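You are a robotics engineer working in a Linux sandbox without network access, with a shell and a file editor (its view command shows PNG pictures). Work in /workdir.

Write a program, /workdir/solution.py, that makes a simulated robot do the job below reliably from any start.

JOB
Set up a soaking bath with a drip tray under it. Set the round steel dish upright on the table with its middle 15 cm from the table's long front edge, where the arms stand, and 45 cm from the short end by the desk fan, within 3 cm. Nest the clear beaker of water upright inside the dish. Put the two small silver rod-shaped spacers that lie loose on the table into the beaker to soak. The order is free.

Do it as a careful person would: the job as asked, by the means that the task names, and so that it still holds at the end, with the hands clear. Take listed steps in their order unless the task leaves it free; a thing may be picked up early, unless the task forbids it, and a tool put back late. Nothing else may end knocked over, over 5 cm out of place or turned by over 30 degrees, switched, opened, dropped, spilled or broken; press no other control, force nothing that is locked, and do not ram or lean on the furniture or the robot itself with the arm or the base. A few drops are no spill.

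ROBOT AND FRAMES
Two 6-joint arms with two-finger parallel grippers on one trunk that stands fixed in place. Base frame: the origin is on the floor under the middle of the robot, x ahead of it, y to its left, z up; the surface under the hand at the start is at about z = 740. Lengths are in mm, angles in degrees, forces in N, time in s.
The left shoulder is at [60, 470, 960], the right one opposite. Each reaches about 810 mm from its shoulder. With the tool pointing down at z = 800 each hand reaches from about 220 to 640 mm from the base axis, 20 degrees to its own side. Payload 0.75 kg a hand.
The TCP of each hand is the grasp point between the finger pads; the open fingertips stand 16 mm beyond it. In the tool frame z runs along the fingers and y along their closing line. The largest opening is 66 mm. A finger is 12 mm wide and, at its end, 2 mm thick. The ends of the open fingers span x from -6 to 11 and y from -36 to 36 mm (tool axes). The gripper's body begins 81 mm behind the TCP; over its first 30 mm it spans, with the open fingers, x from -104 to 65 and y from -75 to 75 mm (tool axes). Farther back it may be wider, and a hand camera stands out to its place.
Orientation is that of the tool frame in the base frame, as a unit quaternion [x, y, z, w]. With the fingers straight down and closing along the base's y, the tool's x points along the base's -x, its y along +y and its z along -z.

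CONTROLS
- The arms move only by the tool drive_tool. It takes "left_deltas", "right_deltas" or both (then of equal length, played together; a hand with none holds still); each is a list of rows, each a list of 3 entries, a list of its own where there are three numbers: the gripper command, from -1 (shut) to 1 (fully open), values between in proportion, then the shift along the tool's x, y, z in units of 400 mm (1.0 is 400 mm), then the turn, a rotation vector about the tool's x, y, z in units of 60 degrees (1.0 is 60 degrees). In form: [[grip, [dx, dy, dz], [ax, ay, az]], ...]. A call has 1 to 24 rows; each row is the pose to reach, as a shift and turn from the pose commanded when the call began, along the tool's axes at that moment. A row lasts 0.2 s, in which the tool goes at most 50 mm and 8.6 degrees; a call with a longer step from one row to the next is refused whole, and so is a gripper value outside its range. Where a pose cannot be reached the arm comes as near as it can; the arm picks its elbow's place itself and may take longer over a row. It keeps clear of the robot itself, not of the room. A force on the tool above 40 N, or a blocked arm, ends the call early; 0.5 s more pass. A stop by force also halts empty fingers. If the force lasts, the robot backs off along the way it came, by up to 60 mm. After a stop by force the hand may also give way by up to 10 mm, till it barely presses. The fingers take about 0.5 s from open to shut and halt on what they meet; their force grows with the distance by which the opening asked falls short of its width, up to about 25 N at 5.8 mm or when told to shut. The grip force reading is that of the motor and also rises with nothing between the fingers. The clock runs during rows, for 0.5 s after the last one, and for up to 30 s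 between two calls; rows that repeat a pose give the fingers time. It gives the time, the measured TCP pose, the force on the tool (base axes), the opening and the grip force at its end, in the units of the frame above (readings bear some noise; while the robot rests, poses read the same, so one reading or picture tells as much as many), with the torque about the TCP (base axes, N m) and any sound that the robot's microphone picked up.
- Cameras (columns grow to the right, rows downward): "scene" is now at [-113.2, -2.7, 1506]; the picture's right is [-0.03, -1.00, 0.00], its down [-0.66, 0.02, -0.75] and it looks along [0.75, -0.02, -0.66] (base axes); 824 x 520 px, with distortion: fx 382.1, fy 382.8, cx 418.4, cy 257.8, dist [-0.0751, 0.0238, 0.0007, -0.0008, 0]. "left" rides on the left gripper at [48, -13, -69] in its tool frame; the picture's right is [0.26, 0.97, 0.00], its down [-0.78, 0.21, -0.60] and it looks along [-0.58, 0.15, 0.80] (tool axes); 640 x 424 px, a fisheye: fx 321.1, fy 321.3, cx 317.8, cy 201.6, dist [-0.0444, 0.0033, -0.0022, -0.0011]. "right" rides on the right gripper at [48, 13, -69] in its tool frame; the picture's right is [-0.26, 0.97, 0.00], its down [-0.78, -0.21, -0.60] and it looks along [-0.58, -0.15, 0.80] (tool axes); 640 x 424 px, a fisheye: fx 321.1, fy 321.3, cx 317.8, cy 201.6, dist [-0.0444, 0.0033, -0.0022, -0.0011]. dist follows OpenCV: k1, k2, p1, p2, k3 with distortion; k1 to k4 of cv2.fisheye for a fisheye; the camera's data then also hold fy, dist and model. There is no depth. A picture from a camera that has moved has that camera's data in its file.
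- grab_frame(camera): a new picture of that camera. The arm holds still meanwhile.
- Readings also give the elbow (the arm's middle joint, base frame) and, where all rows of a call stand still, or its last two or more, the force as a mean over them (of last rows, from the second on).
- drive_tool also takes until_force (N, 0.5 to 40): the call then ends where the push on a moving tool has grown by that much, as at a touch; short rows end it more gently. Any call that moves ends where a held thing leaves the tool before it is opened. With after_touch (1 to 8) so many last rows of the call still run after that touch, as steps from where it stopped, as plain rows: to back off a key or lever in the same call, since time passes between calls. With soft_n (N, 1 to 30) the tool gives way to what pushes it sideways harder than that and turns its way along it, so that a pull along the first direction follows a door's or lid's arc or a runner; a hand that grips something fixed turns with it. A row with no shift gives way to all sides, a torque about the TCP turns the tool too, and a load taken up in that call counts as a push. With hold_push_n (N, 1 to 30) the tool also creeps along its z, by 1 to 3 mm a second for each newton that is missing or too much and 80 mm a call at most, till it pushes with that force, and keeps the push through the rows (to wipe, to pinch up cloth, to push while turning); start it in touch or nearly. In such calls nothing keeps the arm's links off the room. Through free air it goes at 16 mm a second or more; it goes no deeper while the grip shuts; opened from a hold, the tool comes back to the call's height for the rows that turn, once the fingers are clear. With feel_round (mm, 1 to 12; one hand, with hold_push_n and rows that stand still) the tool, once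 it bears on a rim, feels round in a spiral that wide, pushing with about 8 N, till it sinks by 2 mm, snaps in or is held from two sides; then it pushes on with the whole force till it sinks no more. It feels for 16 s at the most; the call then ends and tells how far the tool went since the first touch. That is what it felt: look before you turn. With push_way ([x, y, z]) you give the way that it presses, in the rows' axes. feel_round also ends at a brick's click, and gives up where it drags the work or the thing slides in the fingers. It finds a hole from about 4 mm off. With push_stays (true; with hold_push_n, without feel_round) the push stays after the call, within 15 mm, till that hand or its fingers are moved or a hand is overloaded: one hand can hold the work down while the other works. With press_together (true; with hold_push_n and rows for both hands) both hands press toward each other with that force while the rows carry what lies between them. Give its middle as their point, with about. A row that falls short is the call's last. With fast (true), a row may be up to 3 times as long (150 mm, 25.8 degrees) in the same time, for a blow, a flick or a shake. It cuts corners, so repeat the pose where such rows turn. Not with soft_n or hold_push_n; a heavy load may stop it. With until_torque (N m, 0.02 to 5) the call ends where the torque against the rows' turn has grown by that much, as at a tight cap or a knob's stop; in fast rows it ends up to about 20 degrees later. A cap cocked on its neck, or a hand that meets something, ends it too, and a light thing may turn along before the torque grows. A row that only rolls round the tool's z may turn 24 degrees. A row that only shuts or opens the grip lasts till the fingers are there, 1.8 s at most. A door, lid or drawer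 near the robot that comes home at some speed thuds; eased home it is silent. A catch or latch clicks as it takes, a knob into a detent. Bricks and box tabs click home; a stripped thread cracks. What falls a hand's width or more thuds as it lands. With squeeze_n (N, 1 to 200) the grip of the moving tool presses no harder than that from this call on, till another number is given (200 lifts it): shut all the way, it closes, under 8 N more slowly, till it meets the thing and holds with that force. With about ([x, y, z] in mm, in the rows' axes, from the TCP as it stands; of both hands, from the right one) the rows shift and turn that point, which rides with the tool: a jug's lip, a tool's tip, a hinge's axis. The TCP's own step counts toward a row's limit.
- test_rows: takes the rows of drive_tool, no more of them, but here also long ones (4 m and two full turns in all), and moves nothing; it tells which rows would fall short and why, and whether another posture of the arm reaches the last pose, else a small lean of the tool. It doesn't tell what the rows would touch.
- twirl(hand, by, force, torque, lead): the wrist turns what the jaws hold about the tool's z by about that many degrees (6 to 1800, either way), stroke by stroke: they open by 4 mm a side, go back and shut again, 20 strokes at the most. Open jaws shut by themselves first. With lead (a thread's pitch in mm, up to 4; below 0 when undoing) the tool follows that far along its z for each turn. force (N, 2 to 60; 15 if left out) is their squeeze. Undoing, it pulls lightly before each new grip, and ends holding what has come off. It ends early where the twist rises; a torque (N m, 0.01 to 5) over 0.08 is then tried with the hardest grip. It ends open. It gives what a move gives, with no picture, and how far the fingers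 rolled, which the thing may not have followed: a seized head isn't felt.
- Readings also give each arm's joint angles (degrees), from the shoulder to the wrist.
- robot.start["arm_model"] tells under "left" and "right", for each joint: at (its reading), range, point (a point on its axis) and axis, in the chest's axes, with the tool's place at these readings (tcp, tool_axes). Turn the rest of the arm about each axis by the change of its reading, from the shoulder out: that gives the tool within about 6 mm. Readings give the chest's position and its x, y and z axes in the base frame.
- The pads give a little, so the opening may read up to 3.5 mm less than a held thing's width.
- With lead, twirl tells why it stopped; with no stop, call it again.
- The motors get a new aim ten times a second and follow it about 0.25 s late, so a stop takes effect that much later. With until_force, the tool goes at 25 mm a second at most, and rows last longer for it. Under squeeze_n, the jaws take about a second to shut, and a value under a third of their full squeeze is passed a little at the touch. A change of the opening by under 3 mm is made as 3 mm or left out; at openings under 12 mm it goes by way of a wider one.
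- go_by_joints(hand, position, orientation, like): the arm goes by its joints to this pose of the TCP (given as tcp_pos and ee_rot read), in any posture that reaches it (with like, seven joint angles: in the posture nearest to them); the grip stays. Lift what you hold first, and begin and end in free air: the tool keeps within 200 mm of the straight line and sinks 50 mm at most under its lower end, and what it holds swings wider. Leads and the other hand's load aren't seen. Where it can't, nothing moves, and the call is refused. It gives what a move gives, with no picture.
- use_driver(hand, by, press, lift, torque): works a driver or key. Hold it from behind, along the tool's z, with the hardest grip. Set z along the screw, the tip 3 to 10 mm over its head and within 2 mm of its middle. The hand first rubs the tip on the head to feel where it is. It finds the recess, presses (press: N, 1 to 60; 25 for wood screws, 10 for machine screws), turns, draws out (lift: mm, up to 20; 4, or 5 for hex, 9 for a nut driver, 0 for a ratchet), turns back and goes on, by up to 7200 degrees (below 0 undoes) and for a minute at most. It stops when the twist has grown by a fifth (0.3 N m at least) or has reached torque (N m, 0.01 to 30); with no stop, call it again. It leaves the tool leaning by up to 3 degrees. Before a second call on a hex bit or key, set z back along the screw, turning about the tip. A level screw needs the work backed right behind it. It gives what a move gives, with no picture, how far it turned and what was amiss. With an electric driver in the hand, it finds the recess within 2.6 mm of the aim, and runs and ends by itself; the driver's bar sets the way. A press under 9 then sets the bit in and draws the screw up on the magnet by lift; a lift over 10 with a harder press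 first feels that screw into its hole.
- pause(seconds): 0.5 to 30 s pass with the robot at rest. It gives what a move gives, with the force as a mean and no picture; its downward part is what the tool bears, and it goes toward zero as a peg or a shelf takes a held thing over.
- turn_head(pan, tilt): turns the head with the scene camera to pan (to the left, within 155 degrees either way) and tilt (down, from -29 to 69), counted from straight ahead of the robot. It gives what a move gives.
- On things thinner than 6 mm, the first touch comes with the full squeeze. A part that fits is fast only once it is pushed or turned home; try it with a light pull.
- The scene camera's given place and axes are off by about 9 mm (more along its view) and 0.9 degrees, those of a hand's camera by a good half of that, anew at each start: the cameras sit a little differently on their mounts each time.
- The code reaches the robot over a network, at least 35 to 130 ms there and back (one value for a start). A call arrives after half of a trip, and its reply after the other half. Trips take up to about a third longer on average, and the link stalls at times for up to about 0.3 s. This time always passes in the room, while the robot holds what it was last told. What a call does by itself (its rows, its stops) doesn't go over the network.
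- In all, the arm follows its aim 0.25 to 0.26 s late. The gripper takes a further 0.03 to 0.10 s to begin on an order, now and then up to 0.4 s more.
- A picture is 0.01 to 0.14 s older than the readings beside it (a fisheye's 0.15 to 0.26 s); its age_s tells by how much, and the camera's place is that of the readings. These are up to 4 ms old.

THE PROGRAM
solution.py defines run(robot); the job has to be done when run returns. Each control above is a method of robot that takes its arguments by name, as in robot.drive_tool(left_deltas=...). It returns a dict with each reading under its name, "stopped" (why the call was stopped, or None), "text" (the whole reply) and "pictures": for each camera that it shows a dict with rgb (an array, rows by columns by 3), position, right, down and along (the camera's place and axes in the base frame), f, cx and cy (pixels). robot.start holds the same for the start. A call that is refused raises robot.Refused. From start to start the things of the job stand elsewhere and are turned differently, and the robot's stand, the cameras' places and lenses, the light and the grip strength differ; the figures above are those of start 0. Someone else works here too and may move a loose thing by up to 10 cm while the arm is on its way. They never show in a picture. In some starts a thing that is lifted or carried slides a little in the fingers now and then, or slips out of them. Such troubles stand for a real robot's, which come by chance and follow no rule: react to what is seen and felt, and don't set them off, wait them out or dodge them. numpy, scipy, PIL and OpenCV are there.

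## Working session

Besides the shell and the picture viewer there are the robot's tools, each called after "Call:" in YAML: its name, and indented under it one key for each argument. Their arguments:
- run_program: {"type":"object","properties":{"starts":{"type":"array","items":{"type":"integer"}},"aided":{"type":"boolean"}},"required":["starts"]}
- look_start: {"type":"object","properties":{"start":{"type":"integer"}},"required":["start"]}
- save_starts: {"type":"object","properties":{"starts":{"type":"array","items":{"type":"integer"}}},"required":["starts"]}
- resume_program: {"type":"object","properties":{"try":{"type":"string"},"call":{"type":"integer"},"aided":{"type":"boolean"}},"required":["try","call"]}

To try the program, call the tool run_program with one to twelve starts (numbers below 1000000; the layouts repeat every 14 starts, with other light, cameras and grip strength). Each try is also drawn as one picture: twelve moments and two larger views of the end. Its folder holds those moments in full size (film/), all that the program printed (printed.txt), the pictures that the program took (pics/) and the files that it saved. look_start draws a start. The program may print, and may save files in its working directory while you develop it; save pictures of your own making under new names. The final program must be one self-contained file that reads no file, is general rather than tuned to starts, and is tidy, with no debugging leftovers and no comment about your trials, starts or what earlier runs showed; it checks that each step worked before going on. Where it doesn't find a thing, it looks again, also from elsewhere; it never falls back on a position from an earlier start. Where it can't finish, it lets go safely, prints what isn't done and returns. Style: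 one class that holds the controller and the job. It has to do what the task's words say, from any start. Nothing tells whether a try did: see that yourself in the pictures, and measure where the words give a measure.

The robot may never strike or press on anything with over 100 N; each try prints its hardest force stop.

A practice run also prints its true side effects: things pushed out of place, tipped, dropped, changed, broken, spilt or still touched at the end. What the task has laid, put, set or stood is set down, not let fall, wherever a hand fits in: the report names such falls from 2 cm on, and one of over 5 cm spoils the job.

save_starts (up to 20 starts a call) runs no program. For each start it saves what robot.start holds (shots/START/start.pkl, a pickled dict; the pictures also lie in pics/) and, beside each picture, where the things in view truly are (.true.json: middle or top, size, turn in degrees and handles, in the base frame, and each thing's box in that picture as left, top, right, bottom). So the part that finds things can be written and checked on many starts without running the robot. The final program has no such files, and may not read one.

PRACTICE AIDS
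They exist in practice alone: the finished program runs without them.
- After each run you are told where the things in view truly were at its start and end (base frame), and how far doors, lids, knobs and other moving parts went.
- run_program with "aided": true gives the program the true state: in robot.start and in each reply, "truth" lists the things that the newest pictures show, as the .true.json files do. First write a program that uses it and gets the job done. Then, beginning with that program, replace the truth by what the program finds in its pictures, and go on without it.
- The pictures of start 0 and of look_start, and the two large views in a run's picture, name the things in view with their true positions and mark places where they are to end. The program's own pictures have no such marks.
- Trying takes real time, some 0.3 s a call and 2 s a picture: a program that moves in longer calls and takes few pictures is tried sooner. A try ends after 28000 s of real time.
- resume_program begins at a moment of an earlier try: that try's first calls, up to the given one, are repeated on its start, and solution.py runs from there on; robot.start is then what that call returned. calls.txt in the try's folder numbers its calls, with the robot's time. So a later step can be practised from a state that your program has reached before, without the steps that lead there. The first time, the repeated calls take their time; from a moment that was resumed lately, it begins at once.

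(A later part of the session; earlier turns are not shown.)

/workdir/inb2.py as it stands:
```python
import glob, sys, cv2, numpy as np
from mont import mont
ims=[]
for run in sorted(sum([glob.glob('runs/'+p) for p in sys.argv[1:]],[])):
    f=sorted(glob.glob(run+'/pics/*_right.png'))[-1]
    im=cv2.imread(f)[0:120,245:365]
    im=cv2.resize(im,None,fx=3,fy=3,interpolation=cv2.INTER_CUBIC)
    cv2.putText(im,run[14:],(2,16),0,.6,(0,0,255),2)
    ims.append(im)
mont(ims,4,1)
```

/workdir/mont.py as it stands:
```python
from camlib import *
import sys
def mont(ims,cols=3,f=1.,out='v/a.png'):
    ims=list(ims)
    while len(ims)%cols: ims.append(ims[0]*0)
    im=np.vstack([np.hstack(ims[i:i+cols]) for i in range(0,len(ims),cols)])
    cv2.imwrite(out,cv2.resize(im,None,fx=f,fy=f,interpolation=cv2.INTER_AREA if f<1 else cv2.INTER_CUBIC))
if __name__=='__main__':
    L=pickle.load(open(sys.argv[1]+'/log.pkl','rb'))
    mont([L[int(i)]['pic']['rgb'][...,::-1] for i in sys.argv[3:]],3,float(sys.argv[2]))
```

Call:
run_program:
  starts: [183,184,185,186,187,188,189,190,191,192,193,194]

```text
start 183: the program ran to its end; ended at 332 s after 211 calls; force stops 0; side effects: none; picture: runs/050_start183/film.png
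truly, at the start (base frame, mm): steel parts dish middle [390.0, 187.0, 761.0], turned 2.0 degrees; table front strip top [385.0, -170.0, 740.0], turned -90.0 degrees; lab beaker middle [356.0, -259.0, 787.0], turned 121.0 degrees; 20 mm steel spacer middle [492.0, -279.0, 743.0], turned 148.0 degrees; 20 mm steel spacer middle [466.0, -138.0, 743.0], turned 175.0 degrees; soldering iron middle [631.0, 50.0, 778.0], turned -90.0 degrees; sponge middle [580.0, 155.0, 756.0]; kitchen scale tare button middle [525.0, 245.0, 759.0], slid to -0.0 (shut 0.0, open 2.0); soldering iron cord middle [592.0, -13.0, 748.0]; cell tester button middle [556.0, -250.0, 763.0], slid to -0.0 (shut 0.0, open 2.0); soldering iron rest middle [618.0, 50.0, 761.0], turned -90.0 degrees; green practice board middle [560.0, -120.0, 744.0], turned -84.0 degrees; green rechargeable cell middle [533.0, -355.0, 747.0], turned -95.0 degrees; orange cell tester middle [585.0, -250.0, 754.0], turned -90.0 degrees; blue rechargeable cell middle [575.0, -358.0, 747.0], turned -91.0 degrees; kitchen scale middle [611.0, 300.0, 749.0], turned -90.0 degrees
truly, at the end (base frame, mm): steel parts dish middle [405.0, -29.0, 761.0], turned 8.0 degrees; table front strip top [385.0, -170.0, 740.0], turned -90.0 degrees; lab beaker middle [404.0, -24.0, 801.0], turned 127.0 degrees; kitchen scale tare button middle [525.0, 245.0, 759.0], slid to -0.0 (shut 0.0, open 2.0); green rechargeable cell middle [533.0, -355.0, 747.0], turned -95.0 degrees; cell tester button middle [556.0, -250.0, 763.0], slid to -0.0 (shut 0.0, open 2.0); blue memory card middle [540.0, -440.0, 741.0], turned -98.0 degrees; blue rechargeable cell middle [575.0, -358.0, 747.0], turned -91.0 degrees; orange cell tester middle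 [585.0, -250.0, 754.0], turned -90.0 degrees; kitchen scale middle [611.0, 300.0, 749.0], turned -90.0 degrees; orange rechargeable cell middle [609.0, -361.0, 747.0], turned -87.0 degrees; sponge middle [580.0, 155.0, 756.0]
truly, parts that move: kitchen scale tare button slides from 0 (shut) to 2 (open) mm: -0 at the start, -0 to -0 on the way, -0 at the end; cell tester button slides from 0 (shut) to 2 (open) mm: -0 at the start, -0 to -0 on the way, -0 at the end; desk fan vanes turns from 0 (shut) to 180 (open) degrees: 0 at the start, 0 to 0 on the way, 0 at the end; desk fan speed dial turns from 0 (shut) to 120 (open) degrees: 0 at the start, 0 to 0 on the way, 0 at the end; soldering heat dial turns from 0 (shut) to 200 (open) degrees: 0 at the start, 0 to 0 on the way, 0 at the end; soldering station switch slides from 0 (shut) to 14 (open) mm: 0 at the start, 0 to 0 on the way, 0 at the end; card writer button slides from 0 (shut) to 2 (open) mm: -0 at the start, -0 to -0 on the way, -0 at the end; battery pack switch slides from 0 (shut) to 14 (open) mm: 0 at the start, 0 to 0 on the way, 0 at the end
Mishap: the spacer is no longer where it was.
Mishap: the spacer is not held as it should be.
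Done: both spacers in the beaker.
Done: the hands clear.
Done: the dish at its place with the beaker in it.

start 184: the program ran to its end; ended at 313 s after 184 calls; force stops 0; side effects: none; picture: runs/050_start184/film.png
truly, at the start (base frame, mm): steel parts dish middle [350.0, 150.0, 761.0], turned -90.0 degrees; table front strip top [335.0, -170.0, 740.0], turned -90.0 degrees; lab beaker middle [381.0, -277.0, 787.0], turned -110.0 degrees; 20 mm steel spacer middle [309.0, -211.0, 743.0], turned -92.0 degrees; 20 mm steel spacer middle [353.0, -127.0, 743.0], turned 74.0 degrees; cell tester button middle [506.0, -250.0, 763.0], slid to -0.0 (shut 0.0, open 2.0); orange cell tester middle [535.0, -250.0, 754.0], turned -90.0 degrees; green rechargeable cell middle [483.0, -355.0, 747.0], turned -95.0 degrees; soldering iron middle [581.0, 50.0, 778.0], turned -90.0 degrees; blue rechargeable cell middle [525.0, -358.0, 747.0], turned -91.0 degrees; green practice board middle [510.0, -120.0, 744.0], turned -84.0 degrees; orange rechargeable cell middle [559.0, -361.0, 747.0], turned -87.0 degrees; soldering iron cord middle [542.0, -13.0, 748.0]; sponge middle [530.0, 155.0, 756.0]; blue memory card middle [490.0, -440.0, 741.0], turned -98.0 degrees; soldering iron rest middle [568.0, 50.0, 761.0], turned -90.0 degrees
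truly, at the end (base frame, mm): steel parts dish middle [358.0, -39.0, 761.0], turned -98.0 degrees; table front strip top [335.0, -170.0, 740.0], turned -90.0 degrees; lab beaker middle [355.0, -37.0, 801.0], turned -111.0 degrees; kitchen scale tare button middle [475.0, 245.0, 759.0], slid to -0.0 (shut 0.0, open 2.0); green rechargeable cell middle [483.0, -355.0, 747.0], turned -95.0 degrees; cell tester button middle [506.0, -250.0, 763.0], slid to -0.0 (shut 0.0, open 2.0); blue memory card middle [490.0, -440.0, 741.0], turned -98.0 degrees; blue rechargeable cell middle [525.0, -358.0, 747.0], turned -91.0 degrees; orange cell tester middle [535.0, -250.0, 754.0], turned -90.0 degrees; kitchen scale middle [561.0, 300.0, 749.0], turned -90.0 degrees; orange rechargeable cell middle [559.0, -361.0, 747.0], turned -87.0 degrees; black memory card middle [550.0, -440.0, 741.0], turned -84.0 degrees; sponge middle [530.0, 155.0, 756.0]; green practice board middle [510.0, -120.0, 744.0], turned -84.0 degrees; purple rechargeable cell middle [601.0, -364.0, 747.0], turned -83.0 degrees; desk fan vanes middle [542.0, 638.0, 885.0], turned to 0.0 degrees (shut 0.0, open 180.0)
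truly, parts that move: cell tester button slides from 0 (shut) to 2 (open) mm: -0 at the start, -0 to -0 on the way, -0 at the end; kitchen scale tare button slides from 0 (shut) to 2 (open) mm: -0 at the start, -0 to -0 on the way, -0 at the end; desk fan vanes turns from 0 (shut) to 180 (open) degrees: 0 at the start, 0 to 0 on the way, 0 at the end; soldering heat dial turns from 0 (shut) to 200 (open) degrees: 0 at the start, 0 to 0 on the way, 0 at the end; card writer button slides from 0 (shut) to 2 (open) mm: -0 at the start, -0 to -0 on the way, -0 at the end; soldering station switch slides from 0 (shut) to 14 (open) mm: 0 at the start, 0 to 0 on the way, 0 at the end; battery pack switch slides from 0 (shut) to 14 (open) mm: 0 at the start, 0 to 0 on the way, 0 at the end
Done: both spacers in the beaker.
Done: the hands clear.
Done: the dish at its place with the beaker in it.

start 185: the program ran to its end; ended at 332 s after 211 calls; force stops 0; side effects: none; picture: runs/050_start185/film.png
truly, at the start (base frame, mm): steel parts dish middle [435.0, 147.0, 761.0], turned -178.0 degrees; table front strip top [435.0, -170.0, 740.0], turned -90.0 degrees; lab beaker middle [412.0, -278.0, 787.0], turned 105.0 degrees; 20 mm steel spacer middle [476.0, -257.0, 743.0], turned -92.0 degrees; 20 mm steel spacer middle [506.0, -154.0, 743.0], turned 153.0 degrees; cell tester button middle [606.0, -250.0, 763.0], slid to -0.0 (shut 0.0, open 2.0); green rechargeable cell middle [583.0, -355.0, 747.0], turned -95.0 degrees; orange cell tester middle [635.0, -250.0, 754.0], turned -90.0 degrees; blue rechargeable cell middle [625.0, -358.0, 747.0], turned -91.0 degrees
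truly, at the end (base frame, mm): steel parts dish middle [448.0, -41.0, 761.0], turned 167.0 degrees; table front strip top [435.0, -170.0, 740.0], turned -90.0 degrees; lab beaker middle [443.0, -41.0, 801.0], turned 107.0 degrees; kitchen scale tare button middle [575.0, 245.0, 759.0], slid to -0.0 (shut 0.0, open 2.0); green rechargeable cell middle [583.0, -355.0, 747.0], turned -95.0 degrees; cell tester button middle [606.0, -250.0, 763.0], slid to -0.0 (shut 0.0, open 2.0); blue memory card middle [590.0, -440.0, 741.0], turned -98.0 degrees
truly, parts that move: cell tester button slides from 0 (shut) to 2 (open) mm: -0 at the start, -0 to -0 on the way, -0 at the end; kitchen scale tare button slides from 0 (shut) to 2 (open) mm: -0 at the start, -0 to -0 on the way, -0 at the end; desk fan vanes turns from 0 (shut) to 180 (open) degrees: 0 at the start, 0 to 0 on the way, 0 at the end; desk fan speed dial turns from 0 (shut) to 120 (open) degrees: 0 at the start, 0 to 0 on the way, 0 at the end; soldering heat dial turns from 0 (shut) to 200 (open) degrees: 0 at the start, 0 to 0 on the way, 0 at the end; soldering station switch slides from 0 (shut) to 14 (open) mm: 0 at the start, 0 to 0 on the way, 0 at the end; card writer button slides from 0 (shut) to 2 (open) mm: -0 at the start, -0 to -0 on the way, -0 at the end; battery pack switch slides from 0 (shut) to 14 (open) mm: 0 at the start, 0 to 0 on the way, 0 at the end
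Done: both spacers in the beaker.
Done: the hands clear.
Done: the dish at its place with the beaker in it.

start 186: the program ran to its end; ended at 287 s after 185 calls; force stops 0; side effects: none; picture: runs/050_start186/film.png
truly, at the start (base frame, mm): steel parts dish middle [351.0, 171.0, 761.0], turned -96.0 degrees; table front strip top [335.0, -120.0, 740.0], turned -90.0 degrees; lab beaker middle [317.0, -138.0, 787.0], turned -98.0 degrees; 20 mm steel spacer middle [446.0, -197.0, 743.0], turned 129.0 degrees; 20 mm steel spacer middle [403.0, -140.0, 743.0], turned -55.0 degrees; cell tester button middle [506.0, -200.0, 763.0], slid to -0.0 (shut 0.0, open 2.0); green rechargeable cell middle [483.0, -305.0, 747.0], turned -95.0 degrees; orange cell tester middle [535.0, -200.0, 754.0], turned -90.0 degrees; blue rechargeable cell middle [525.0, -308.0, 747.0], turned -91.0 degrees; green practice board middle [510.0, -70.0, 744.0], turned -84.0 degrees; orange rechargeable cell middle [559.0, -311.0, 747.0], turned -87.0 degrees; blue memory card middle [490.0, -390.0, 741.0], turned -98.0 degrees; purple rechargeable cell middle [601.0, -314.0, 747.0], turned -83.0 degrees; black memory card middle [550.0, -390.0, 741.0], turned -84.0 degrees; soldering iron middle [581.0, 100.0, 778.0], turned -90.0 degrees; kitchen scale tare button middle [475.0, 295.0, 759.0], slid to -0.0 (shut 0.0, open 2.0)
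truly, at the end (base frame, mm): steel parts dish middle [360.0, 27.0, 761.0], turned -96.0 degrees; table front strip top [335.0, -120.0, 740.0], turned -90.0 degrees; lab beaker middle [361.0, 26.0, 801.0], turned -93.0 degrees; kitchen scale tare button middle [475.0, 295.0, 759.0], slid to -0.0 (shut 0.0, open 2.0); green rechargeable cell middle [483.0, -305.0, 747.0], turned -95.0 degrees; blue memory card middle [490.0, -390.0, 741.0], turned -98.0 degrees; cell tester button middle [506.0, -200.0, 763.0], slid to -0.0 (shut 0.0, open 2.0); blue rechargeable cell middle [525.0, -308.0, 747.0], turned -91.0 degrees; sponge middle [530.0, 205.0, 756.0]; orange rechargeable cell middle [559.0, -311.0, 747.0], turned -87.0 degrees; black memory card middle [550.0, -390.0, 741.0], turned -84.0 degrees; orange cell tester middle [535.0, -200.0, 754.0], turned -90.0 degrees; kitchen scale middle [561.0, 350.0, 749.0], turned -90.0 degrees; purple rechargeable cell middle [601.0, -314.0, 747.0], turned -83.0 degrees; soldering iron middle [581.0, 100.0, 778.0], turned -90.0 degrees; green practice board middle [510.0, -70.0, 744.0], turned -84.0 degrees
truly, parts that move: cell tester button slides from 0 (shut) to 2 (open) mm: -0 at the start, -0 to -0 on the way, -0 at the end; kitchen scale tare button slides from 0 (shut) to 2 (open) mm: -0 at the start, -0 to -0 on the way, -0 at the end; desk fan vanes turns from 0 (shut) to 180 (open) degrees: 0 at the start, 0 to 0 on the way, 0 at the end; card writer button slides from 0 (shut) to 2 (open) mm: -0 at the start, -0 to -0 on the way, -0 at the end; soldering heat dial turns from 0 (shut) to 200 (open) degrees: 0 at the start, 0 to 0 on the way, 0 at the end; soldering station switch slides from 0 (shut) to 14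 (open) mm: 0 at the start, 0 to 0 on the way, 0 at the end
Done: both spacers in the beaker.
Done: the hands clear.
Done: the dish at its place with the beaker in it.

start 187: the program ran to its end; ended at 310 s after 192 calls; force stops 1, the hardest at 40 N; side effects: none; picture: runs/050_start187/film.png
truly, at the start (base frame, mm): steel parts dish middle [449.0, 69.0, 761.0], turned 167.0 degrees; table front strip top [435.0, -170.0, 740.0], turned -90.0 degrees; lab beaker middle [508.0, -238.0, 787.0], turned 165.0 degrees; 20 mm steel spacer middle [424.0, -248.0, 743.0], turned -22.0 degrees; 20 mm steel spacer middle [508.0, -168.0, 743.0], turned -53.0 degrees; green rechargeable cell middle [583.0, -355.0, 747.0], turned -95.0 degrees; cell tester button middle [606.0, -250.0, 763.0], slid to -0.0 (shut 0.0, open 2.0); blue memory card middle [590.0, -440.0, 741.0], turned -98.0 degrees; blue rechargeable cell middle [625.0, -358.0, 747.0], turned -91.0 degrees; orange cell tester middle [635.0, -250.0, 754.0], turned -90.0 degrees; orange rechargeable cell middle [659.0, -361.0, 747.0], turned -87.0 degrees; black memory card middle [650.0, -440.0, 741.0], turned -84.0 degrees
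truly, at the end (base frame, mm): steel parts dish middle [448.0, -39.0, 761.0], turned 166.0 degrees; table front strip top [435.0, -170.0, 740.0], turned -90.0 degrees; lab beaker middle [450.0, -37.0, 801.0], turned -179.0 degrees; green rechargeable cell middle [583.0, -355.0, 747.0], turned -95.0 degrees; kitchen scale tare button middle [575.0, 245.0, 759.0], slid to -0.0 (shut 0.0, open 2.0); cell tester button middle [606.0, -250.0, 763.0], slid to -0.0 (shut 0.0, open 2.0); blue memory card middle [590.0, -440.0, 741.0], turned -98.0 degrees; blue rechargeable cell middle [625.0, -358.0, 747.0], turned -91.0 degrees
truly, parts that move: cell tester button slides from 0 (shut) to 2 (open) mm: -0 at the start, -0 to -0 on the way, -0 at the end; kitchen scale tare button slides from 0 (shut) to 2 (open) mm: -0 at the start, -0 to -0 on the way, -0 at the end; desk fan vanes turns from 0 (shut) to 180 (open) degrees: 0 at the start, 0 to 0 on the way, 0 at the end; desk fan speed dial turns from 0 (shut) to 120 (open) degrees: 0 at the start, 0 to 0 on the way, 0 at the end; soldering station switch slides from 0 (shut) to 14 (open) mm: 0 at the start, 0 to 0 on the way, 0 at the end; soldering heat dial turns from 0 (shut) to 200 (open) degrees: 0 at the start, 0 to 0 on the way, 0 at the end; card writer button slides from 0 (shut) to 2 (open) mm: -0 at the start, -0 to -0 on the way, -0 at the end; battery pack switch slides from 0 (shut) to 14 (open) mm: 0 at the start, 0 to 0 on the way, 0 at the end
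Done: both spacers in the beaker.
Done: the hands clear.
Done: the dish at its place with the beaker in it.

start 188: the program ran to its end; ended at 289 s after 193 calls; force stops 0; side effects: none; picture: runs/050_start188/film.png
truly, at the start (base frame, mm): steel parts dish middle [381.0, 143.0, 761.0], turned -80.0 degrees; table front strip top [385.0, -170.0, 740.0], turned -90.0 degrees; lab beaker middle [293.0, -244.0, 787.0], turned 91.0 degrees; 20 mm steel spacer middle [362.0, -144.0, 743.0], turned -120.0 degrees; 20 mm steel spacer middle [486.0, -214.0, 743.0], turned 161.0 degrees; kitchen scale tare button middle [525.0, 245.0, 759.0], slid to -0.0 (shut 0.0, open 2.0); soldering iron middle [631.0, 50.0, 778.0], turned -90.0 degrees; sponge middle [580.0, 155.0, 756.0]; soldering iron cord middle [592.0, -13.0, 748.0]; soldering iron rest middle [618.0, 50.0, 761.0], turned -90.0 degrees; green practice board middle [560.0, -120.0, 744.0], turned -84.0 degrees; kitchen scale middle [611.0, 300.0, 749.0], turned -90.0 degrees; cell tester button middle [556.0, -250.0, 763.0], slid to -0.0 (shut 0.0, open 2.0)
truly, at the end (base frame, mm): steel parts dish middle [403.0, -30.0, 761.0], turned -94.0 degrees; table front strip top [385.0, -170.0, 740.0], turned -90.0 degrees; lab beaker middle [400.0, -30.0, 801.0], turned 94.0 degrees; green rechargeable cell middle [533.0, -355.0, 747.0], turned -95.0 degrees; kitchen scale tare button middle [525.0, 245.0, 759.0], slid to -0.0 (shut 0.0, open 2.0); cell tester button middle [556.0, -250.0, 763.0], slid to -0.0 (shut 0.0, open 2.0); blue memory card middle [540.0, -440.0, 741.0], turned -98.0 degrees; blue rechargeable cell middle [575.0, -358.0, 747.0], turned -91.0 degrees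; orange cell tester middle [585.0, -250.0, 754.0], turned -90.0 degrees; orange rechargeable cell middle [609.0, -361.0, 747.0], turned -87.0 degrees; kitchen scale middle [611.0, 300.0, 749.0], turned -90.0 degrees; black memory card middle [600.0, -440.0, 741.0], turned -84.0 degrees
truly, parts that move: kitchen scale tare button slides from 0 (shut) to 2 (open) mm: -0 at the start, -0 to -0 on the way, -0 at the end; cell tester button slides from 0 (shut) to 2 (open) mm: -0 at the start, -0 to -0 on the way, -0 at the end; desk fan vanes turns from 0 (shut) to 180 (open) degrees: 0 at the start, 0 to 0 on the way, 0 at the end; soldering heat dial turns from 0 (shut) to 200 (open) degrees: 0 at the start, 0 to 0 on the way, 0 at the end; soldering station switch slides from 0 (shut) to 14 (open) mm: 0 at the start, 0 to 0 on the way, 0 at the end; card writer button slides from 0 (shut) to 2 (open) mm: -0 at the start, -0 to -0 on the way, -0 at the end; desk fan speed dial turns from 0 (shut) to 120 (open) degrees: 0 at the start, 0 to 0 on the way, 0 at the end
Mishap: the dish is no longer seen where it was.
Done: both spacers in the beaker.
Done: the hands clear.
Done: the dish at its place with the beaker in it.

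start 189: the program ran to its end; ended at 287 s after 189 calls; force stops 1, the hardest at 40 N; side effects: none; picture: runs/050_start189/film.png
truly, at the start (base frame, mm): steel parts dish middle [400.0, 150.0, 761.0], turned -90.0 degrees; table front strip top [385.0, -170.0, 740.0], turned -90.0 degrees; lab beaker middle [306.0, -216.0, 787.0], turned 5.0 degrees; 20 mm steel spacer middle [394.0, -122.0, 743.0], turned -19.0 degrees; 20 mm steel spacer middle [489.0, -200.0, 743.0], turned 14.0 degrees; cell tester button middle [556.0, -250.0, 763.0], slid to -0.0 (shut 0.0, open 2.0); soldering iron middle [631.0, 50.0, 778.0], turned -90.0 degrees; sponge middle [580.0, 155.0, 756.0]; kitchen scale tare button middle [525.0, 245.0, 759.0], slid to -0.0 (shut 0.0, open 2.0); green rechargeable cell middle [533.0, -355.0, 747.0], turned -95.0 degrees; soldering iron cord middle [592.0, -13.0, 748.0]; orange cell tester middle [585.0, -250.0, 754.0], turned -90.0 degrees; soldering iron rest middle [618.0, 50.0, 761.0], turned -90.0 degrees; blue rechargeable cell middle [575.0, -358.0, 747.0], turned -91.0 degrees; green practice board middle [560.0, -120.0, 744.0], turned -84.0 degrees; blue memory card middle [540.0, -440.0, 741.0], turned -98.0 degrees
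truly, at the end (base frame, mm): steel parts dish middle [406.0, -41.0, 761.0], turned -96.0 degrees; table front strip top [385.0, -170.0, 740.0], turned -90.0 degrees; lab beaker middle [406.0, -40.0, 801.0], turned 5.0 degrees; kitchen scale tare button middle [525.0, 245.0, 759.0], slid to -0.0 (shut 0.0, open 2.0); green rechargeable cell middle [533.0, -355.0, 747.0], turned -95.0 degrees; cell tester button middle [556.0, -250.0, 763.0], slid to -0.0 (shut 0.0, open 2.0); blue memory card middle [540.0, -440.0, 741.0], turned -98.0 degrees; blue rechargeable cell middle [575.0, -358.0, 747.0], turned -91.0 degrees; orange cell tester middle [585.0, -250.0, 754.0], turned -90.0 degrees; orange rechargeable cell middle [609.0, -361.0, 747.0], turned -87.0 degrees; kitchen scale middle [611.0, 300.0, 749.0], turned -90.0 degrees; sponge middle [580.0, 155.0, 756.0]; black memory card middle [600.0, -440.0, 741.0], turned -84.0 degrees
truly, parts that move: cell tester button slides from 0 (shut) to 2 (open) mm: -0 at the start, -0 to -0 on the way, -0 at the end; kitchen scale tare button slides from 0 (shut) to 2 (open) mm: -0 at the start, -0 to -0 on the way, -0 at the end; desk fan vanes turns from 0 (shut) to 180 (open) degrees: 0 at the start, 0 to 0 on the way, 0 at the end; desk fan speed dial turns from 0 (shut) to 120 (open) degrees: 0 at the start, 0 to 0 on the way, 0 at the end; soldering heat dial turns from 0 (shut) to 200 (open) degrees: 0 at the start, 0 to 0 on the way, 0 at the end; soldering station switch slides from 0 (shut) to 14 (open) mm: 0 at the start, 0 to 0 on the way, 0 at the end; card writer button slides from 0 (shut) to 2 (open) mm: -0 at the start, -0 to -0 on the way, -0 at the end
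Done: both spacers in the beaker.
Done: the hands clear.
Done: the dish at its place with the beaker in it.

start 190: the program ran to its end; ended at 300 s after 192 calls; force stops 0; side effects: none; picture: runs/050_start190/film.png
truly, at the start (base frame, mm): steel parts dish middle [408.0, 158.0, 761.0], turned 87.0 degrees; table front strip top [385.0, -220.0, 740.0], turned -90.0 degrees; lab beaker middle [420.0, -333.0, 787.0], turned -56.0 degrees; 20 mm steel spacer middle [375.0, -185.0, 743.0], turned -129.0 degrees; 20 mm steel spacer middle [440.0, -217.0, 743.0], turned 50.0 degrees; kitchen scale tare button middle [525.0, 195.0, 759.0], slid to -0.0 (shut 0.0, open 2.0); sponge middle [580.0, 105.0, 756.0]; soldering iron middle [631.0, 0.0, 778.0], turned -90.0 degrees; soldering iron cord middle [592.0, -63.0, 748.0]; soldering iron rest middle [618.0, 0.0, 761.0], turned -90.0 degrees; cell tester button middle [556.0, -300.0, 763.0], slid to -0.0 (shut 0.0, open 2.0); kitchen scale middle [611.0, 250.0, 749.0], turned -90.0 degrees; green practice board middle [560.0, -170.0, 744.0], turned -84.0 degrees; green rechargeable cell middle [533.0, -405.0, 747.0], turned -95.0 degrees; orange cell tester middle [585.0, -300.0, 754.0], turned -90.0 degrees
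truly, at the end (base frame, mm): steel parts dish middle [402.0, -89.0, 761.0], turned 83.0 degrees; table front strip top [385.0, -220.0, 740.0], turned -90.0 degrees; lab beaker middle [401.0, -87.0, 801.0], turned -57.0 degrees; green rechargeable cell middle [533.0, -405.0, 747.0], turned -95.0 degrees; cell tester button middle [556.0, -300.0, 763.0], slid to -0.0 (shut 0.0, open 2.0); kitchen scale tare button middle [525.0, 195.0, 759.0], slid to -0.0 (shut 0.0, open 2.0); orange cell tester middle [585.0, -300.0, 754.0], turned -90.0 degrees; blue rechargeable cell middle [575.0, -408.0, 747.0], turned -91.0 degrees; blue memory card middle [540.0, -490.0, 741.0], turned -98.0 degrees; green practice board middle [560.0, -170.0, 744.0], turned -84.0 degrees; desk fan vanes middle [592.0, 588.0, 885.0], turned to 0.0 degrees (shut 0.0, open 180.0); kitchen scale middle [611.0, 250.0, 749.0], turned -90.0 degrees; orange rechargeable cell middle [609.0, -411.0, 747.0], turned -87.0 degrees
truly, parts that move: kitchen scale tare button slides from 0 (shut) to 2 (open) mm: -0 at the start, -0 to -0 on the way, -0 at the end; cell tester button slides from 0 (shut) to 2 (open) mm: -0 at the start, -0 to -0 on the way, -0 at the end; desk fan vanes turns from 0 (shut) to 180 (open) degrees: 0 at the start, 0 to 0 on the way, 0 at the end; desk fan speed dial turns from 0 (shut) to 120 (open) degrees: 0 at the start, 0 to 0 on the way, 0 at the end; soldering station switch slides from 0 (shut) to 14 (open) mm: 0 at the start, 0 to 0 on the way, 0 at the end; soldering heat dial turns from 0 (shut) to 200 (open) degrees: 0 at the start, 0 to 0 on the way, 0 at the end; card writer button slides from 0 (shut) to 2 (open) mm: -0 at the start, -0 to -0 on the way, -0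 at the end; battery pack switch slides from 0 (shut) to 14 (open) mm: 0 at the start, 0 to 0 on the way, 0 at the end
Mishap: the dish is no longer seen where it was.
Done: both spacers in the beaker.
Done: the hands clear.
Done: the dish at its place with the beaker in it.

start 191: the program ran to its end; ended at 339 s after 217 calls; force stops 0; side effects: none; picture: runs/050_start191/film.png
truly, at the start (base frame, mm): steel parts dish middle [400.0, 150.0, 761.0], turned -90.0 degrees; table front strip top [385.0, -170.0, 740.0], turned -90.0 degrees; lab beaker middle [404.0, -186.0, 787.0], turned -138.0 degrees; 20 mm steel spacer middle [469.0, -310.0, 743.0], turned -160.0 degrees; 20 mm steel spacer middle [499.0, -123.0, 743.0], turned -128.0 degrees; cell tester button middle [556.0, -250.0, 763.0], slid to -0.0 (shut 0.0, open 2.0); soldering iron middle [631.0, 50.0, 778.0], turned -90.0 degrees; kitchen scale tare button middle [525.0, 245.0, 759.0], slid to -0.0 (shut 0.0, open 2.0); sponge middle [580.0, 155.0, 756.0]; green practice board middle [560.0, -120.0, 744.0], turned -84.0 degrees; orange cell tester middle [585.0, -250.0, 754.0], turned -90.0 degrees; green rechargeable cell middle [533.0, -355.0, 747.0], turned -95.0 degrees; soldering iron cord middle [592.0, -13.0, 748.0]; soldering iron rest middle [618.0, 50.0, 761.0], turned -90.0 degrees; blue rechargeable cell middle [575.0, -358.0, 747.0], turned -91.0 degrees; orange rechargeable cell middle [609.0, -361.0, 747.0], turned -87.0 degrees
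truly, at the end (base frame, mm): steel parts dish middle [397.0, -39.0, 761.0], turned -93.0 degrees; table front strip top [385.0, -170.0, 740.0], turned -90.0 degrees; lab beaker middle [396.0, -32.0, 801.0], turned -114.0 degrees; kitchen scale tare button middle [525.0, 245.0, 759.0], slid to -0.0 (shut 0.0, open 2.0); green rechargeable cell middle [533.0, -355.0, 747.0], turned -95.0 degrees; cell tester button middle [556.0, -250.0, 763.0], slid to -0.0 (shut 0.0, open 2.0); blue memory card middle [540.0, -440.0, 741.0], turned -98.0 degrees; blue rechargeable cell middle [575.0, -358.0, 747.0], turned -91.0 degrees; orange cell tester middle [585.0, -250.0, 754.0], turned -90.0 degrees; kitchen scale middle [611.0, 300.0, 749.0], turned -90.0 degrees; orange rechargeable cell middle [609.0, -361.0, 747.0], turned -87.0 degrees; sponge middle [580.0, 155.0, 756.0]; black memory card middle [600.0, -440.0, 741.0], turned -84.0 degrees
truly, parts that move: cell tester button slides from 0 (shut) to 2 (open) mm: -0 at the start, -0 to -0 on the way, -0 at the end; kitchen scale tare button slides from 0 (shut) to 2 (open) mm: -0 at the start, -0 to -0 on the way, -0 at the end; desk fan vanes turns from 0 (shut) to 180 (open) degrees: 0 at the start, 0 to 0 on the way, 0 at the end; desk fan speed dial turns from 0 (shut) to 120 (open) degrees: 0 at the start, 0 to 0 on the way, 0 at the end; soldering heat dial turns from 0 (shut) to 200 (open) degrees: 0 at the start, 0 to 0 on the way, 0 at the end; soldering station switch slides from 0 (shut) to 14 (open) mm: 0 at the start, 0 to 0 on the way, 0 at the end; card writer button slides from 0 (shut) to 2 (open) mm: -0 at the start, -0 to -0 on the way, -0 at the end; battery pack switch slides from 0 (shut)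 to 14 (open) mm: 0 at the start, 0 to 0 on the way, 0 at the end
Mishap: the spacer is no longer where it was.
Mishap: the dish is no longer seen where it was.
Done: both spacers in the beaker.
Done: the hands clear.
Done: the dish at its place with the beaker in it.

start 192: the program ran to its end; ended at 243 s after 163 calls; force stops 0; side effects: none; picture: runs/050_start192/film.png
truly, at the start (base frame, mm): steel parts dish middle [337.0, 126.0, 761.0], turned -172.0 degrees; table front strip top [335.0, -170.0, 740.0], turned -90.0 degrees; lab beaker middle [245.0, -249.0, 787.0], turned 176.0 degrees; 20 mm steel spacer middle [369.0, -170.0, 743.0], turned 13.0 degrees; 20 mm steel spacer middle [455.0, -144.0, 743.0], turned -136.0 degrees; soldering iron middle [581.0, 50.0, 778.0], turned -90.0 degrees; sponge middle [530.0, 155.0, 756.0]; kitchen scale tare button middle [475.0, 245.0, 759.0], slid to -0.0 (shut 0.0, open 2.0); soldering iron cord middle [542.0, -13.0, 748.0]; soldering iron rest middle [568.0, 50.0, 761.0], turned -90.0 degrees; cell tester button middle [506.0, -250.0, 763.0], slid to -0.0 (shut 0.0, open 2.0); green rechargeable cell middle [483.0, -355.0, 747.0], turned -95.0 degrees; blue rechargeable cell middle [525.0, -358.0, 747.0], turned -91.0 degrees; green practice board middle [510.0, -120.0, 744.0], turned -84.0 degrees; orange cell tester middle [535.0, -250.0, 754.0], turned -90.0 degrees; blue memory card middle [490.0, -440.0, 741.0], turned -98.0 degrees
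truly, at the end (base frame, mm): steel parts dish middle [357.0, -35.0, 761.0], turned -175.0 degrees; table front strip top [335.0, -170.0, 740.0], turned -90.0 degrees; lab beaker middle [359.0, -37.0, 801.0], turned 166.0 degrees; kitchen scale tare button middle [475.0, 245.0, 759.0], slid to -0.0 (shut 0.0, open 2.0); green rechargeable cell middle [483.0, -355.0, 747.0], turned -95.0 degrees; cell tester button middle [506.0, -250.0, 763.0], slid to -0.0 (shut 0.0, open 2.0); blue memory card middle [490.0, -440.0, 741.0], turned -98.0 degrees; blue rechargeable cell middle [525.0, -358.0, 747.0], turned -91.0 degrees; orange cell tester middle [535.0, -250.0, 754.0], turned -90.0 degrees; kitchen scale middle [561.0, 300.0, 749.0], turned -90.0 degrees; orange rechargeable cell middle [559.0, -361.0, 747.0], turned -87.0 degrees; sponge middle [530.0, 155.0, 756.0]; black memory card middle [550.0, -440.0, 741.0], turned -84.0 degrees; green practice board middle [510.0, -120.0, 744.0], turned -84.0 degrees; desk fan vanes middle [542.0, 638.0, 885.0], turned to 0.0 degrees (shut 0.0, open 180.0); purple rechargeable cell middle [601.0, -364.0, 747.0], turned -83.0 degrees
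truly, parts that move: kitchen scale tare button slides from 0 (shut) to 2 (open) mm: -0 at the start, -0 to -0 on the way, -0 at the end; cell tester button slides from 0 (shut) to 2 (open) mm: -0 at the start, -0 to -0 on the way, -0 at the end; desk fan vanes turns from 0 (shut) to 180 (open) degrees: 0 at the start, 0 to 0 on the way, 0 at the end; soldering heat dial turns from 0 (shut) to 200 (open) degrees: 0 at the start, 0 to 0 on the way, 0 at the end; card writer button slides from 0 (shut) to 2 (open) mm: -0 at the start, -0 to -0 on the way, -0 at the end; soldering station switch slides from 0 (shut) to 14 (open) mm: 0 at the start, 0 to 0 on the way, 0 at the end
Done: both spacers in the beaker.
Done: the hands clear.
Done: the dish at its place with the beaker in it.

start 193: the program ran to its end; ended at 296 s after 189 calls; force stops 0; side effects: none; picture: runs/050_start193/film.png
truly, at the start (base frame, mm): steel parts dish middle [450.0, 200.0, 761.0], turned -90.0 degrees; table front strip top [435.0, -120.0, 740.0], turned -90.0 degrees; lab beaker middle [497.0, -258.0, 787.0], turned 86.0 degrees; 20 mm steel spacer middle [458.0, -174.0, 743.0], turned 52.0 degrees
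truly, at the end (base frame, mm): steel parts dish middle [451.0, 19.0, 761.0], turned -89.0 degrees; table front strip top [435.0, -120.0, 740.0], turned -90.0 degrees; lab beaker middle [452.0, 20.0, 801.0], turned 102.0 degrees; kitchen scale tare button middle [575.0, 295.0, 759.0], slid to -0.0 (shut 0.0, open 2.0); green rechargeable cell middle [583.0, -305.0, 747.0], turned -95.0 degrees; blue memory card middle [590.0, -390.0, 741.0], turned -98.0 degrees
truly, parts that move: cell tester button slides from 0 (shut) to 2 (open) mm: -0 at the start, -0 to -0 on the way, -0 at the end; kitchen scale tare button slides from 0 (shut) to 2 (open) mm: -0 at the start, -0 to -0 on the way, -0 at the end; desk fan vanes turns from 0 (shut) to 180 (open) degrees: 0 at the start, 0 to 0 on the way, 0 at the end; soldering heat dial turns from 0 (shut) to 200 (open) degrees: 0 at the start, 0 to 0 on the way, 0 at the end; card writer button slides from 0 (shut) to 2 (open) mm: -0 at the start, -0 to -0 on the way, -0 at the end; battery pack switch slides from 0 (shut) to 14 (open) mm: 0 at the start, 0 to 0 on the way, 0 at the end; soldering station switch slides from 0 (shut) to 14 (open) mm: 0 at the start, 0 to 0 on the way, 0 at the end
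Done: both spacers in the beaker.
Done: the hands clear.
Done: the dish at its place with the beaker in it.

start 194: the program ran to its end; ended at 257 s after 163 calls; force stops 0; side effects: none; picture: runs/050_start194/film.png
truly, at the start (base frame, mm): steel parts dish middle [341.0, 222.0, 761.0], turned -92.0 degrees; table front strip top [335.0, -170.0, 740.0], turned -90.0 degrees; lab beaker middle [398.0, -319.0, 787.0], turned 157.0 degrees; 20 mm steel spacer middle [386.0, -140.0, 743.0], turned -82.0 degrees; soldering iron middle [581.0, 50.0, 778.0], turned -90.0 degrees; kitchen scale tare button middle [475.0, 245.0, 759.0], slid to -0.0 (shut 0.0, open 2.0); sponge middle [530.0, 155.0, 756.0]; soldering iron cord middle [542.0, -13.0, 748.0]; soldering iron rest middle [568.0, 50.0, 761.0], turned -90.0 degrees; cell tester button middle [506.0, -250.0, 763.0], slid to -0.0 (shut 0.0, open 2.0); green practice board middle [510.0, -120.0, 744.0], turned -84.0 degrees; green rechargeable cell middle [483.0, -355.0, 747.0], turned -95.0 degrees; orange cell tester middle [535.0, -250.0, 754.0], turned -90.0 degrees
truly, at the end (base frame, mm): steel parts dish middle [358.0, -29.0, 761.0], turned -98.0 degrees; table front strip top [335.0, -170.0, 740.0], turned -90.0 degrees; lab beaker middle [361.0, -31.0, 801.0], turned 160.0 degrees; kitchen scale tare button middle [475.0, 245.0, 759.0], slid to -0.0 (shut 0.0, open 2.0); green rechargeable cell middle [483.0, -355.0, 747.0], turned -95.0 degrees; cell tester button middle [506.0, -250.0, 763.0], slid to -0.0 (shut 0.0, open 2.0); blue memory card middle [490.0, -440.0, 741.0], turned -98.0 degrees; blue rechargeable cell middle [525.0, -358.0, 747.0], turned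 -91.0 degrees; orange cell tester middle [535.0, -250.0, 754.0], turned -90.0 degrees; kitchen scale middle [561.0, 300.0, 749.0], turned -90.0 degrees; orange rechargeable cell middle [559.0, -361.0, 747.0], turned -87.0 degrees; sponge middle [530.0, 155.0, 756.0]; black memory card middle [550.0, -440.0, 741.0], turned -84.0 degrees; green practice board middle [510.0, -120.0, 744.0], turned -84.0 degrees; purple rechargeable cell middle [601.0, -364.0, 747.0], turned -83.0 degrees; desk fan vanes middle [542.0, 638.0, 885.0], turned to 0.0 degrees (shut 0.0, open 180.0)
truly, parts that move: kitchen scale tare button slides from 0 (shut) to 2 (open) mm: -0 at the start, -0 to -0 on the way, -0 at the end; cell tester button slides from 0 (shut) to 2 (open) mm: -0 at the start, -0 to -0 on the way, -0 at the end; desk fan vanes turns from 0 (shut) to 180 (open) degrees: 0 at the start, 0 to 0 on the way, 0 at the end; soldering heat dial turns from 0 (shut) to 200 (open) degrees: 0 at the start, 0 to 0 on the way, 0 at the end; card writer button slides from 0 (shut) to 2 (open) mm: -0 at the start, -0 to -0 on the way, -0 at the end; soldering station switch slides from 0 (shut) to 14 (open) mm: 0 at the start, 0 to 0 on the way, 0 at the end; battery pack switch slides from 0 (shut) to 14 (open) mm: 0 at the start, 0 to 0 on the way, 0 at the end; desk fan speed dial turns from 0 (shut) to 120 (open) degrees: 0 at the start, 0 to 0 on the way, 0 at the end
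Done: both spacers in the beaker.
Done: the hands clear.
Done: the dish at its place with the beaker in it.
```

```bash
cd /workdir && python3 inb2.py '050_*' && cp v/a.png v/inb050.png && python3 - <<'E'
import numpy as np
d={183:((405,-29),(404,-24),(385,-170)),184:((358,-39),(355,-37),(335,-170)),185:((448,-41),(443,-41),(435,-170)),186:((360,27),(361,26),(335,-120)),187:((448,-39),(450,-37),(435,-170)),188:((403,-30),(400,-30),(385,-170)),189:((406,-41),(406,-40),(385,-170)),190:((402,-89),(401,-87),(385,-220)),191:((397,-39),(396,-32),(385,-170)),192:((357,-35),(359,-37),(335,-170)),193:((451,19),(452,20),(435,-120)),194:((358,-29),(361,-31),(335,-170))}
for s,(a,b,t) in d.items():
    g=np.array(t)+(15,140)
    print(s,'dish off %.1f'%np.linalg.norm(np.array(a)-g),'beaker off dish %.1f'%np.linalg.norm(np.array(a)-b))
E
cat runs/047_*/printed.txt runs/048_*/printed.txt runs/050_*/printed.txt | sort | uniq -c; cmp solution.py runs/050_start194/solution.py && echo "file = tried file"; grep -n -E "open\(|import (os|pickle|json|time)|truth|TODO|debug" solution.py; python3 -m pyflakes solution.py 2>&1 | head
```

```text
183 dish off 5.1 beaker off dish 5.1
184 dish off 12.0 beaker off dish 3.6
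185 dish off 11.2 beaker off dish 5.0
186 dish off 12.2 beaker off dish 1.4
187 dish off 9.2 beaker off dish 2.8
188 dish off 3.0 beaker off dish 3.0
189 dish off 12.5 beaker off dish 1.0
190 dish off 9.2 beaker off dish 2.2
191 dish off 9.5 beaker off dish 7.1
192 dish off 8.6 beaker off dish 2.8
193 dish off 1.4 beaker off dish 1.4
194 dish off 8.1 beaker off dish 3.6
     36 Done: both spacers in the beaker.
     36 Done: the dish at its place with the beaker in it.
     36 Done: the hands clear.
      1 Mishap: stopped in row 5 (right hand): the held thing left the tool; the commanded pose is now the measured one.
      1 Mishap: stopped in row 9 (right hand): the held thing left the tool; the commanded pose is now the measured one.
      9 Mishap: the dish is no longer seen where it was.
      8 Mishap: the spacer is no longer where it was.
      4 Mishap: the spacer is not held as it should be.
file = tried file
python3.13: No module named pyflakes
```

View /workdir/runs/050_start187/film.png

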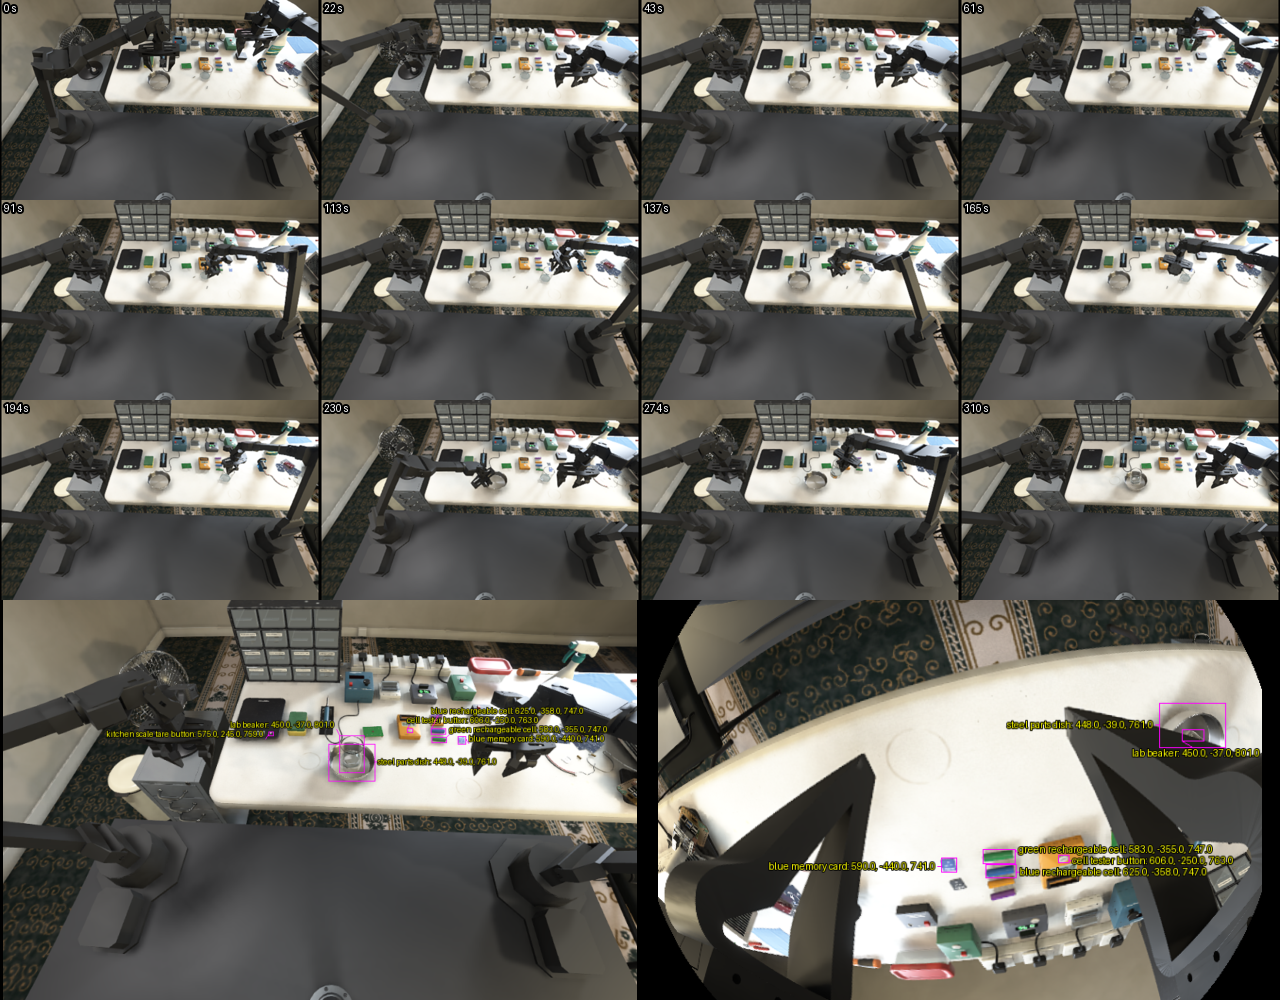

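View /workdir/v/inb050.png

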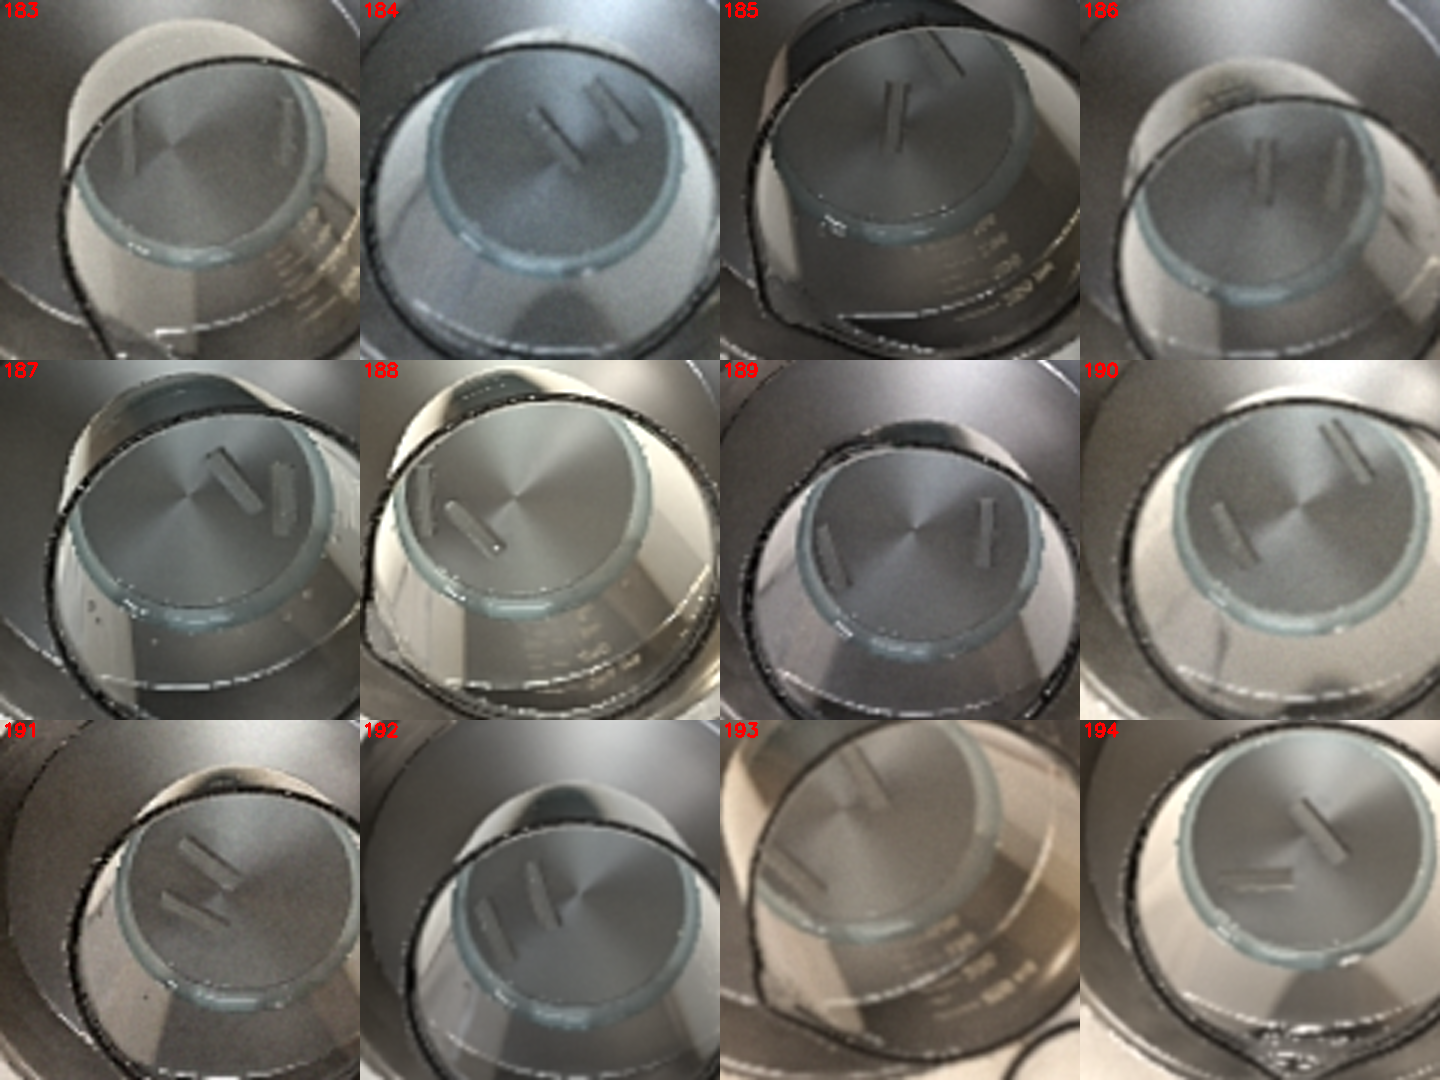

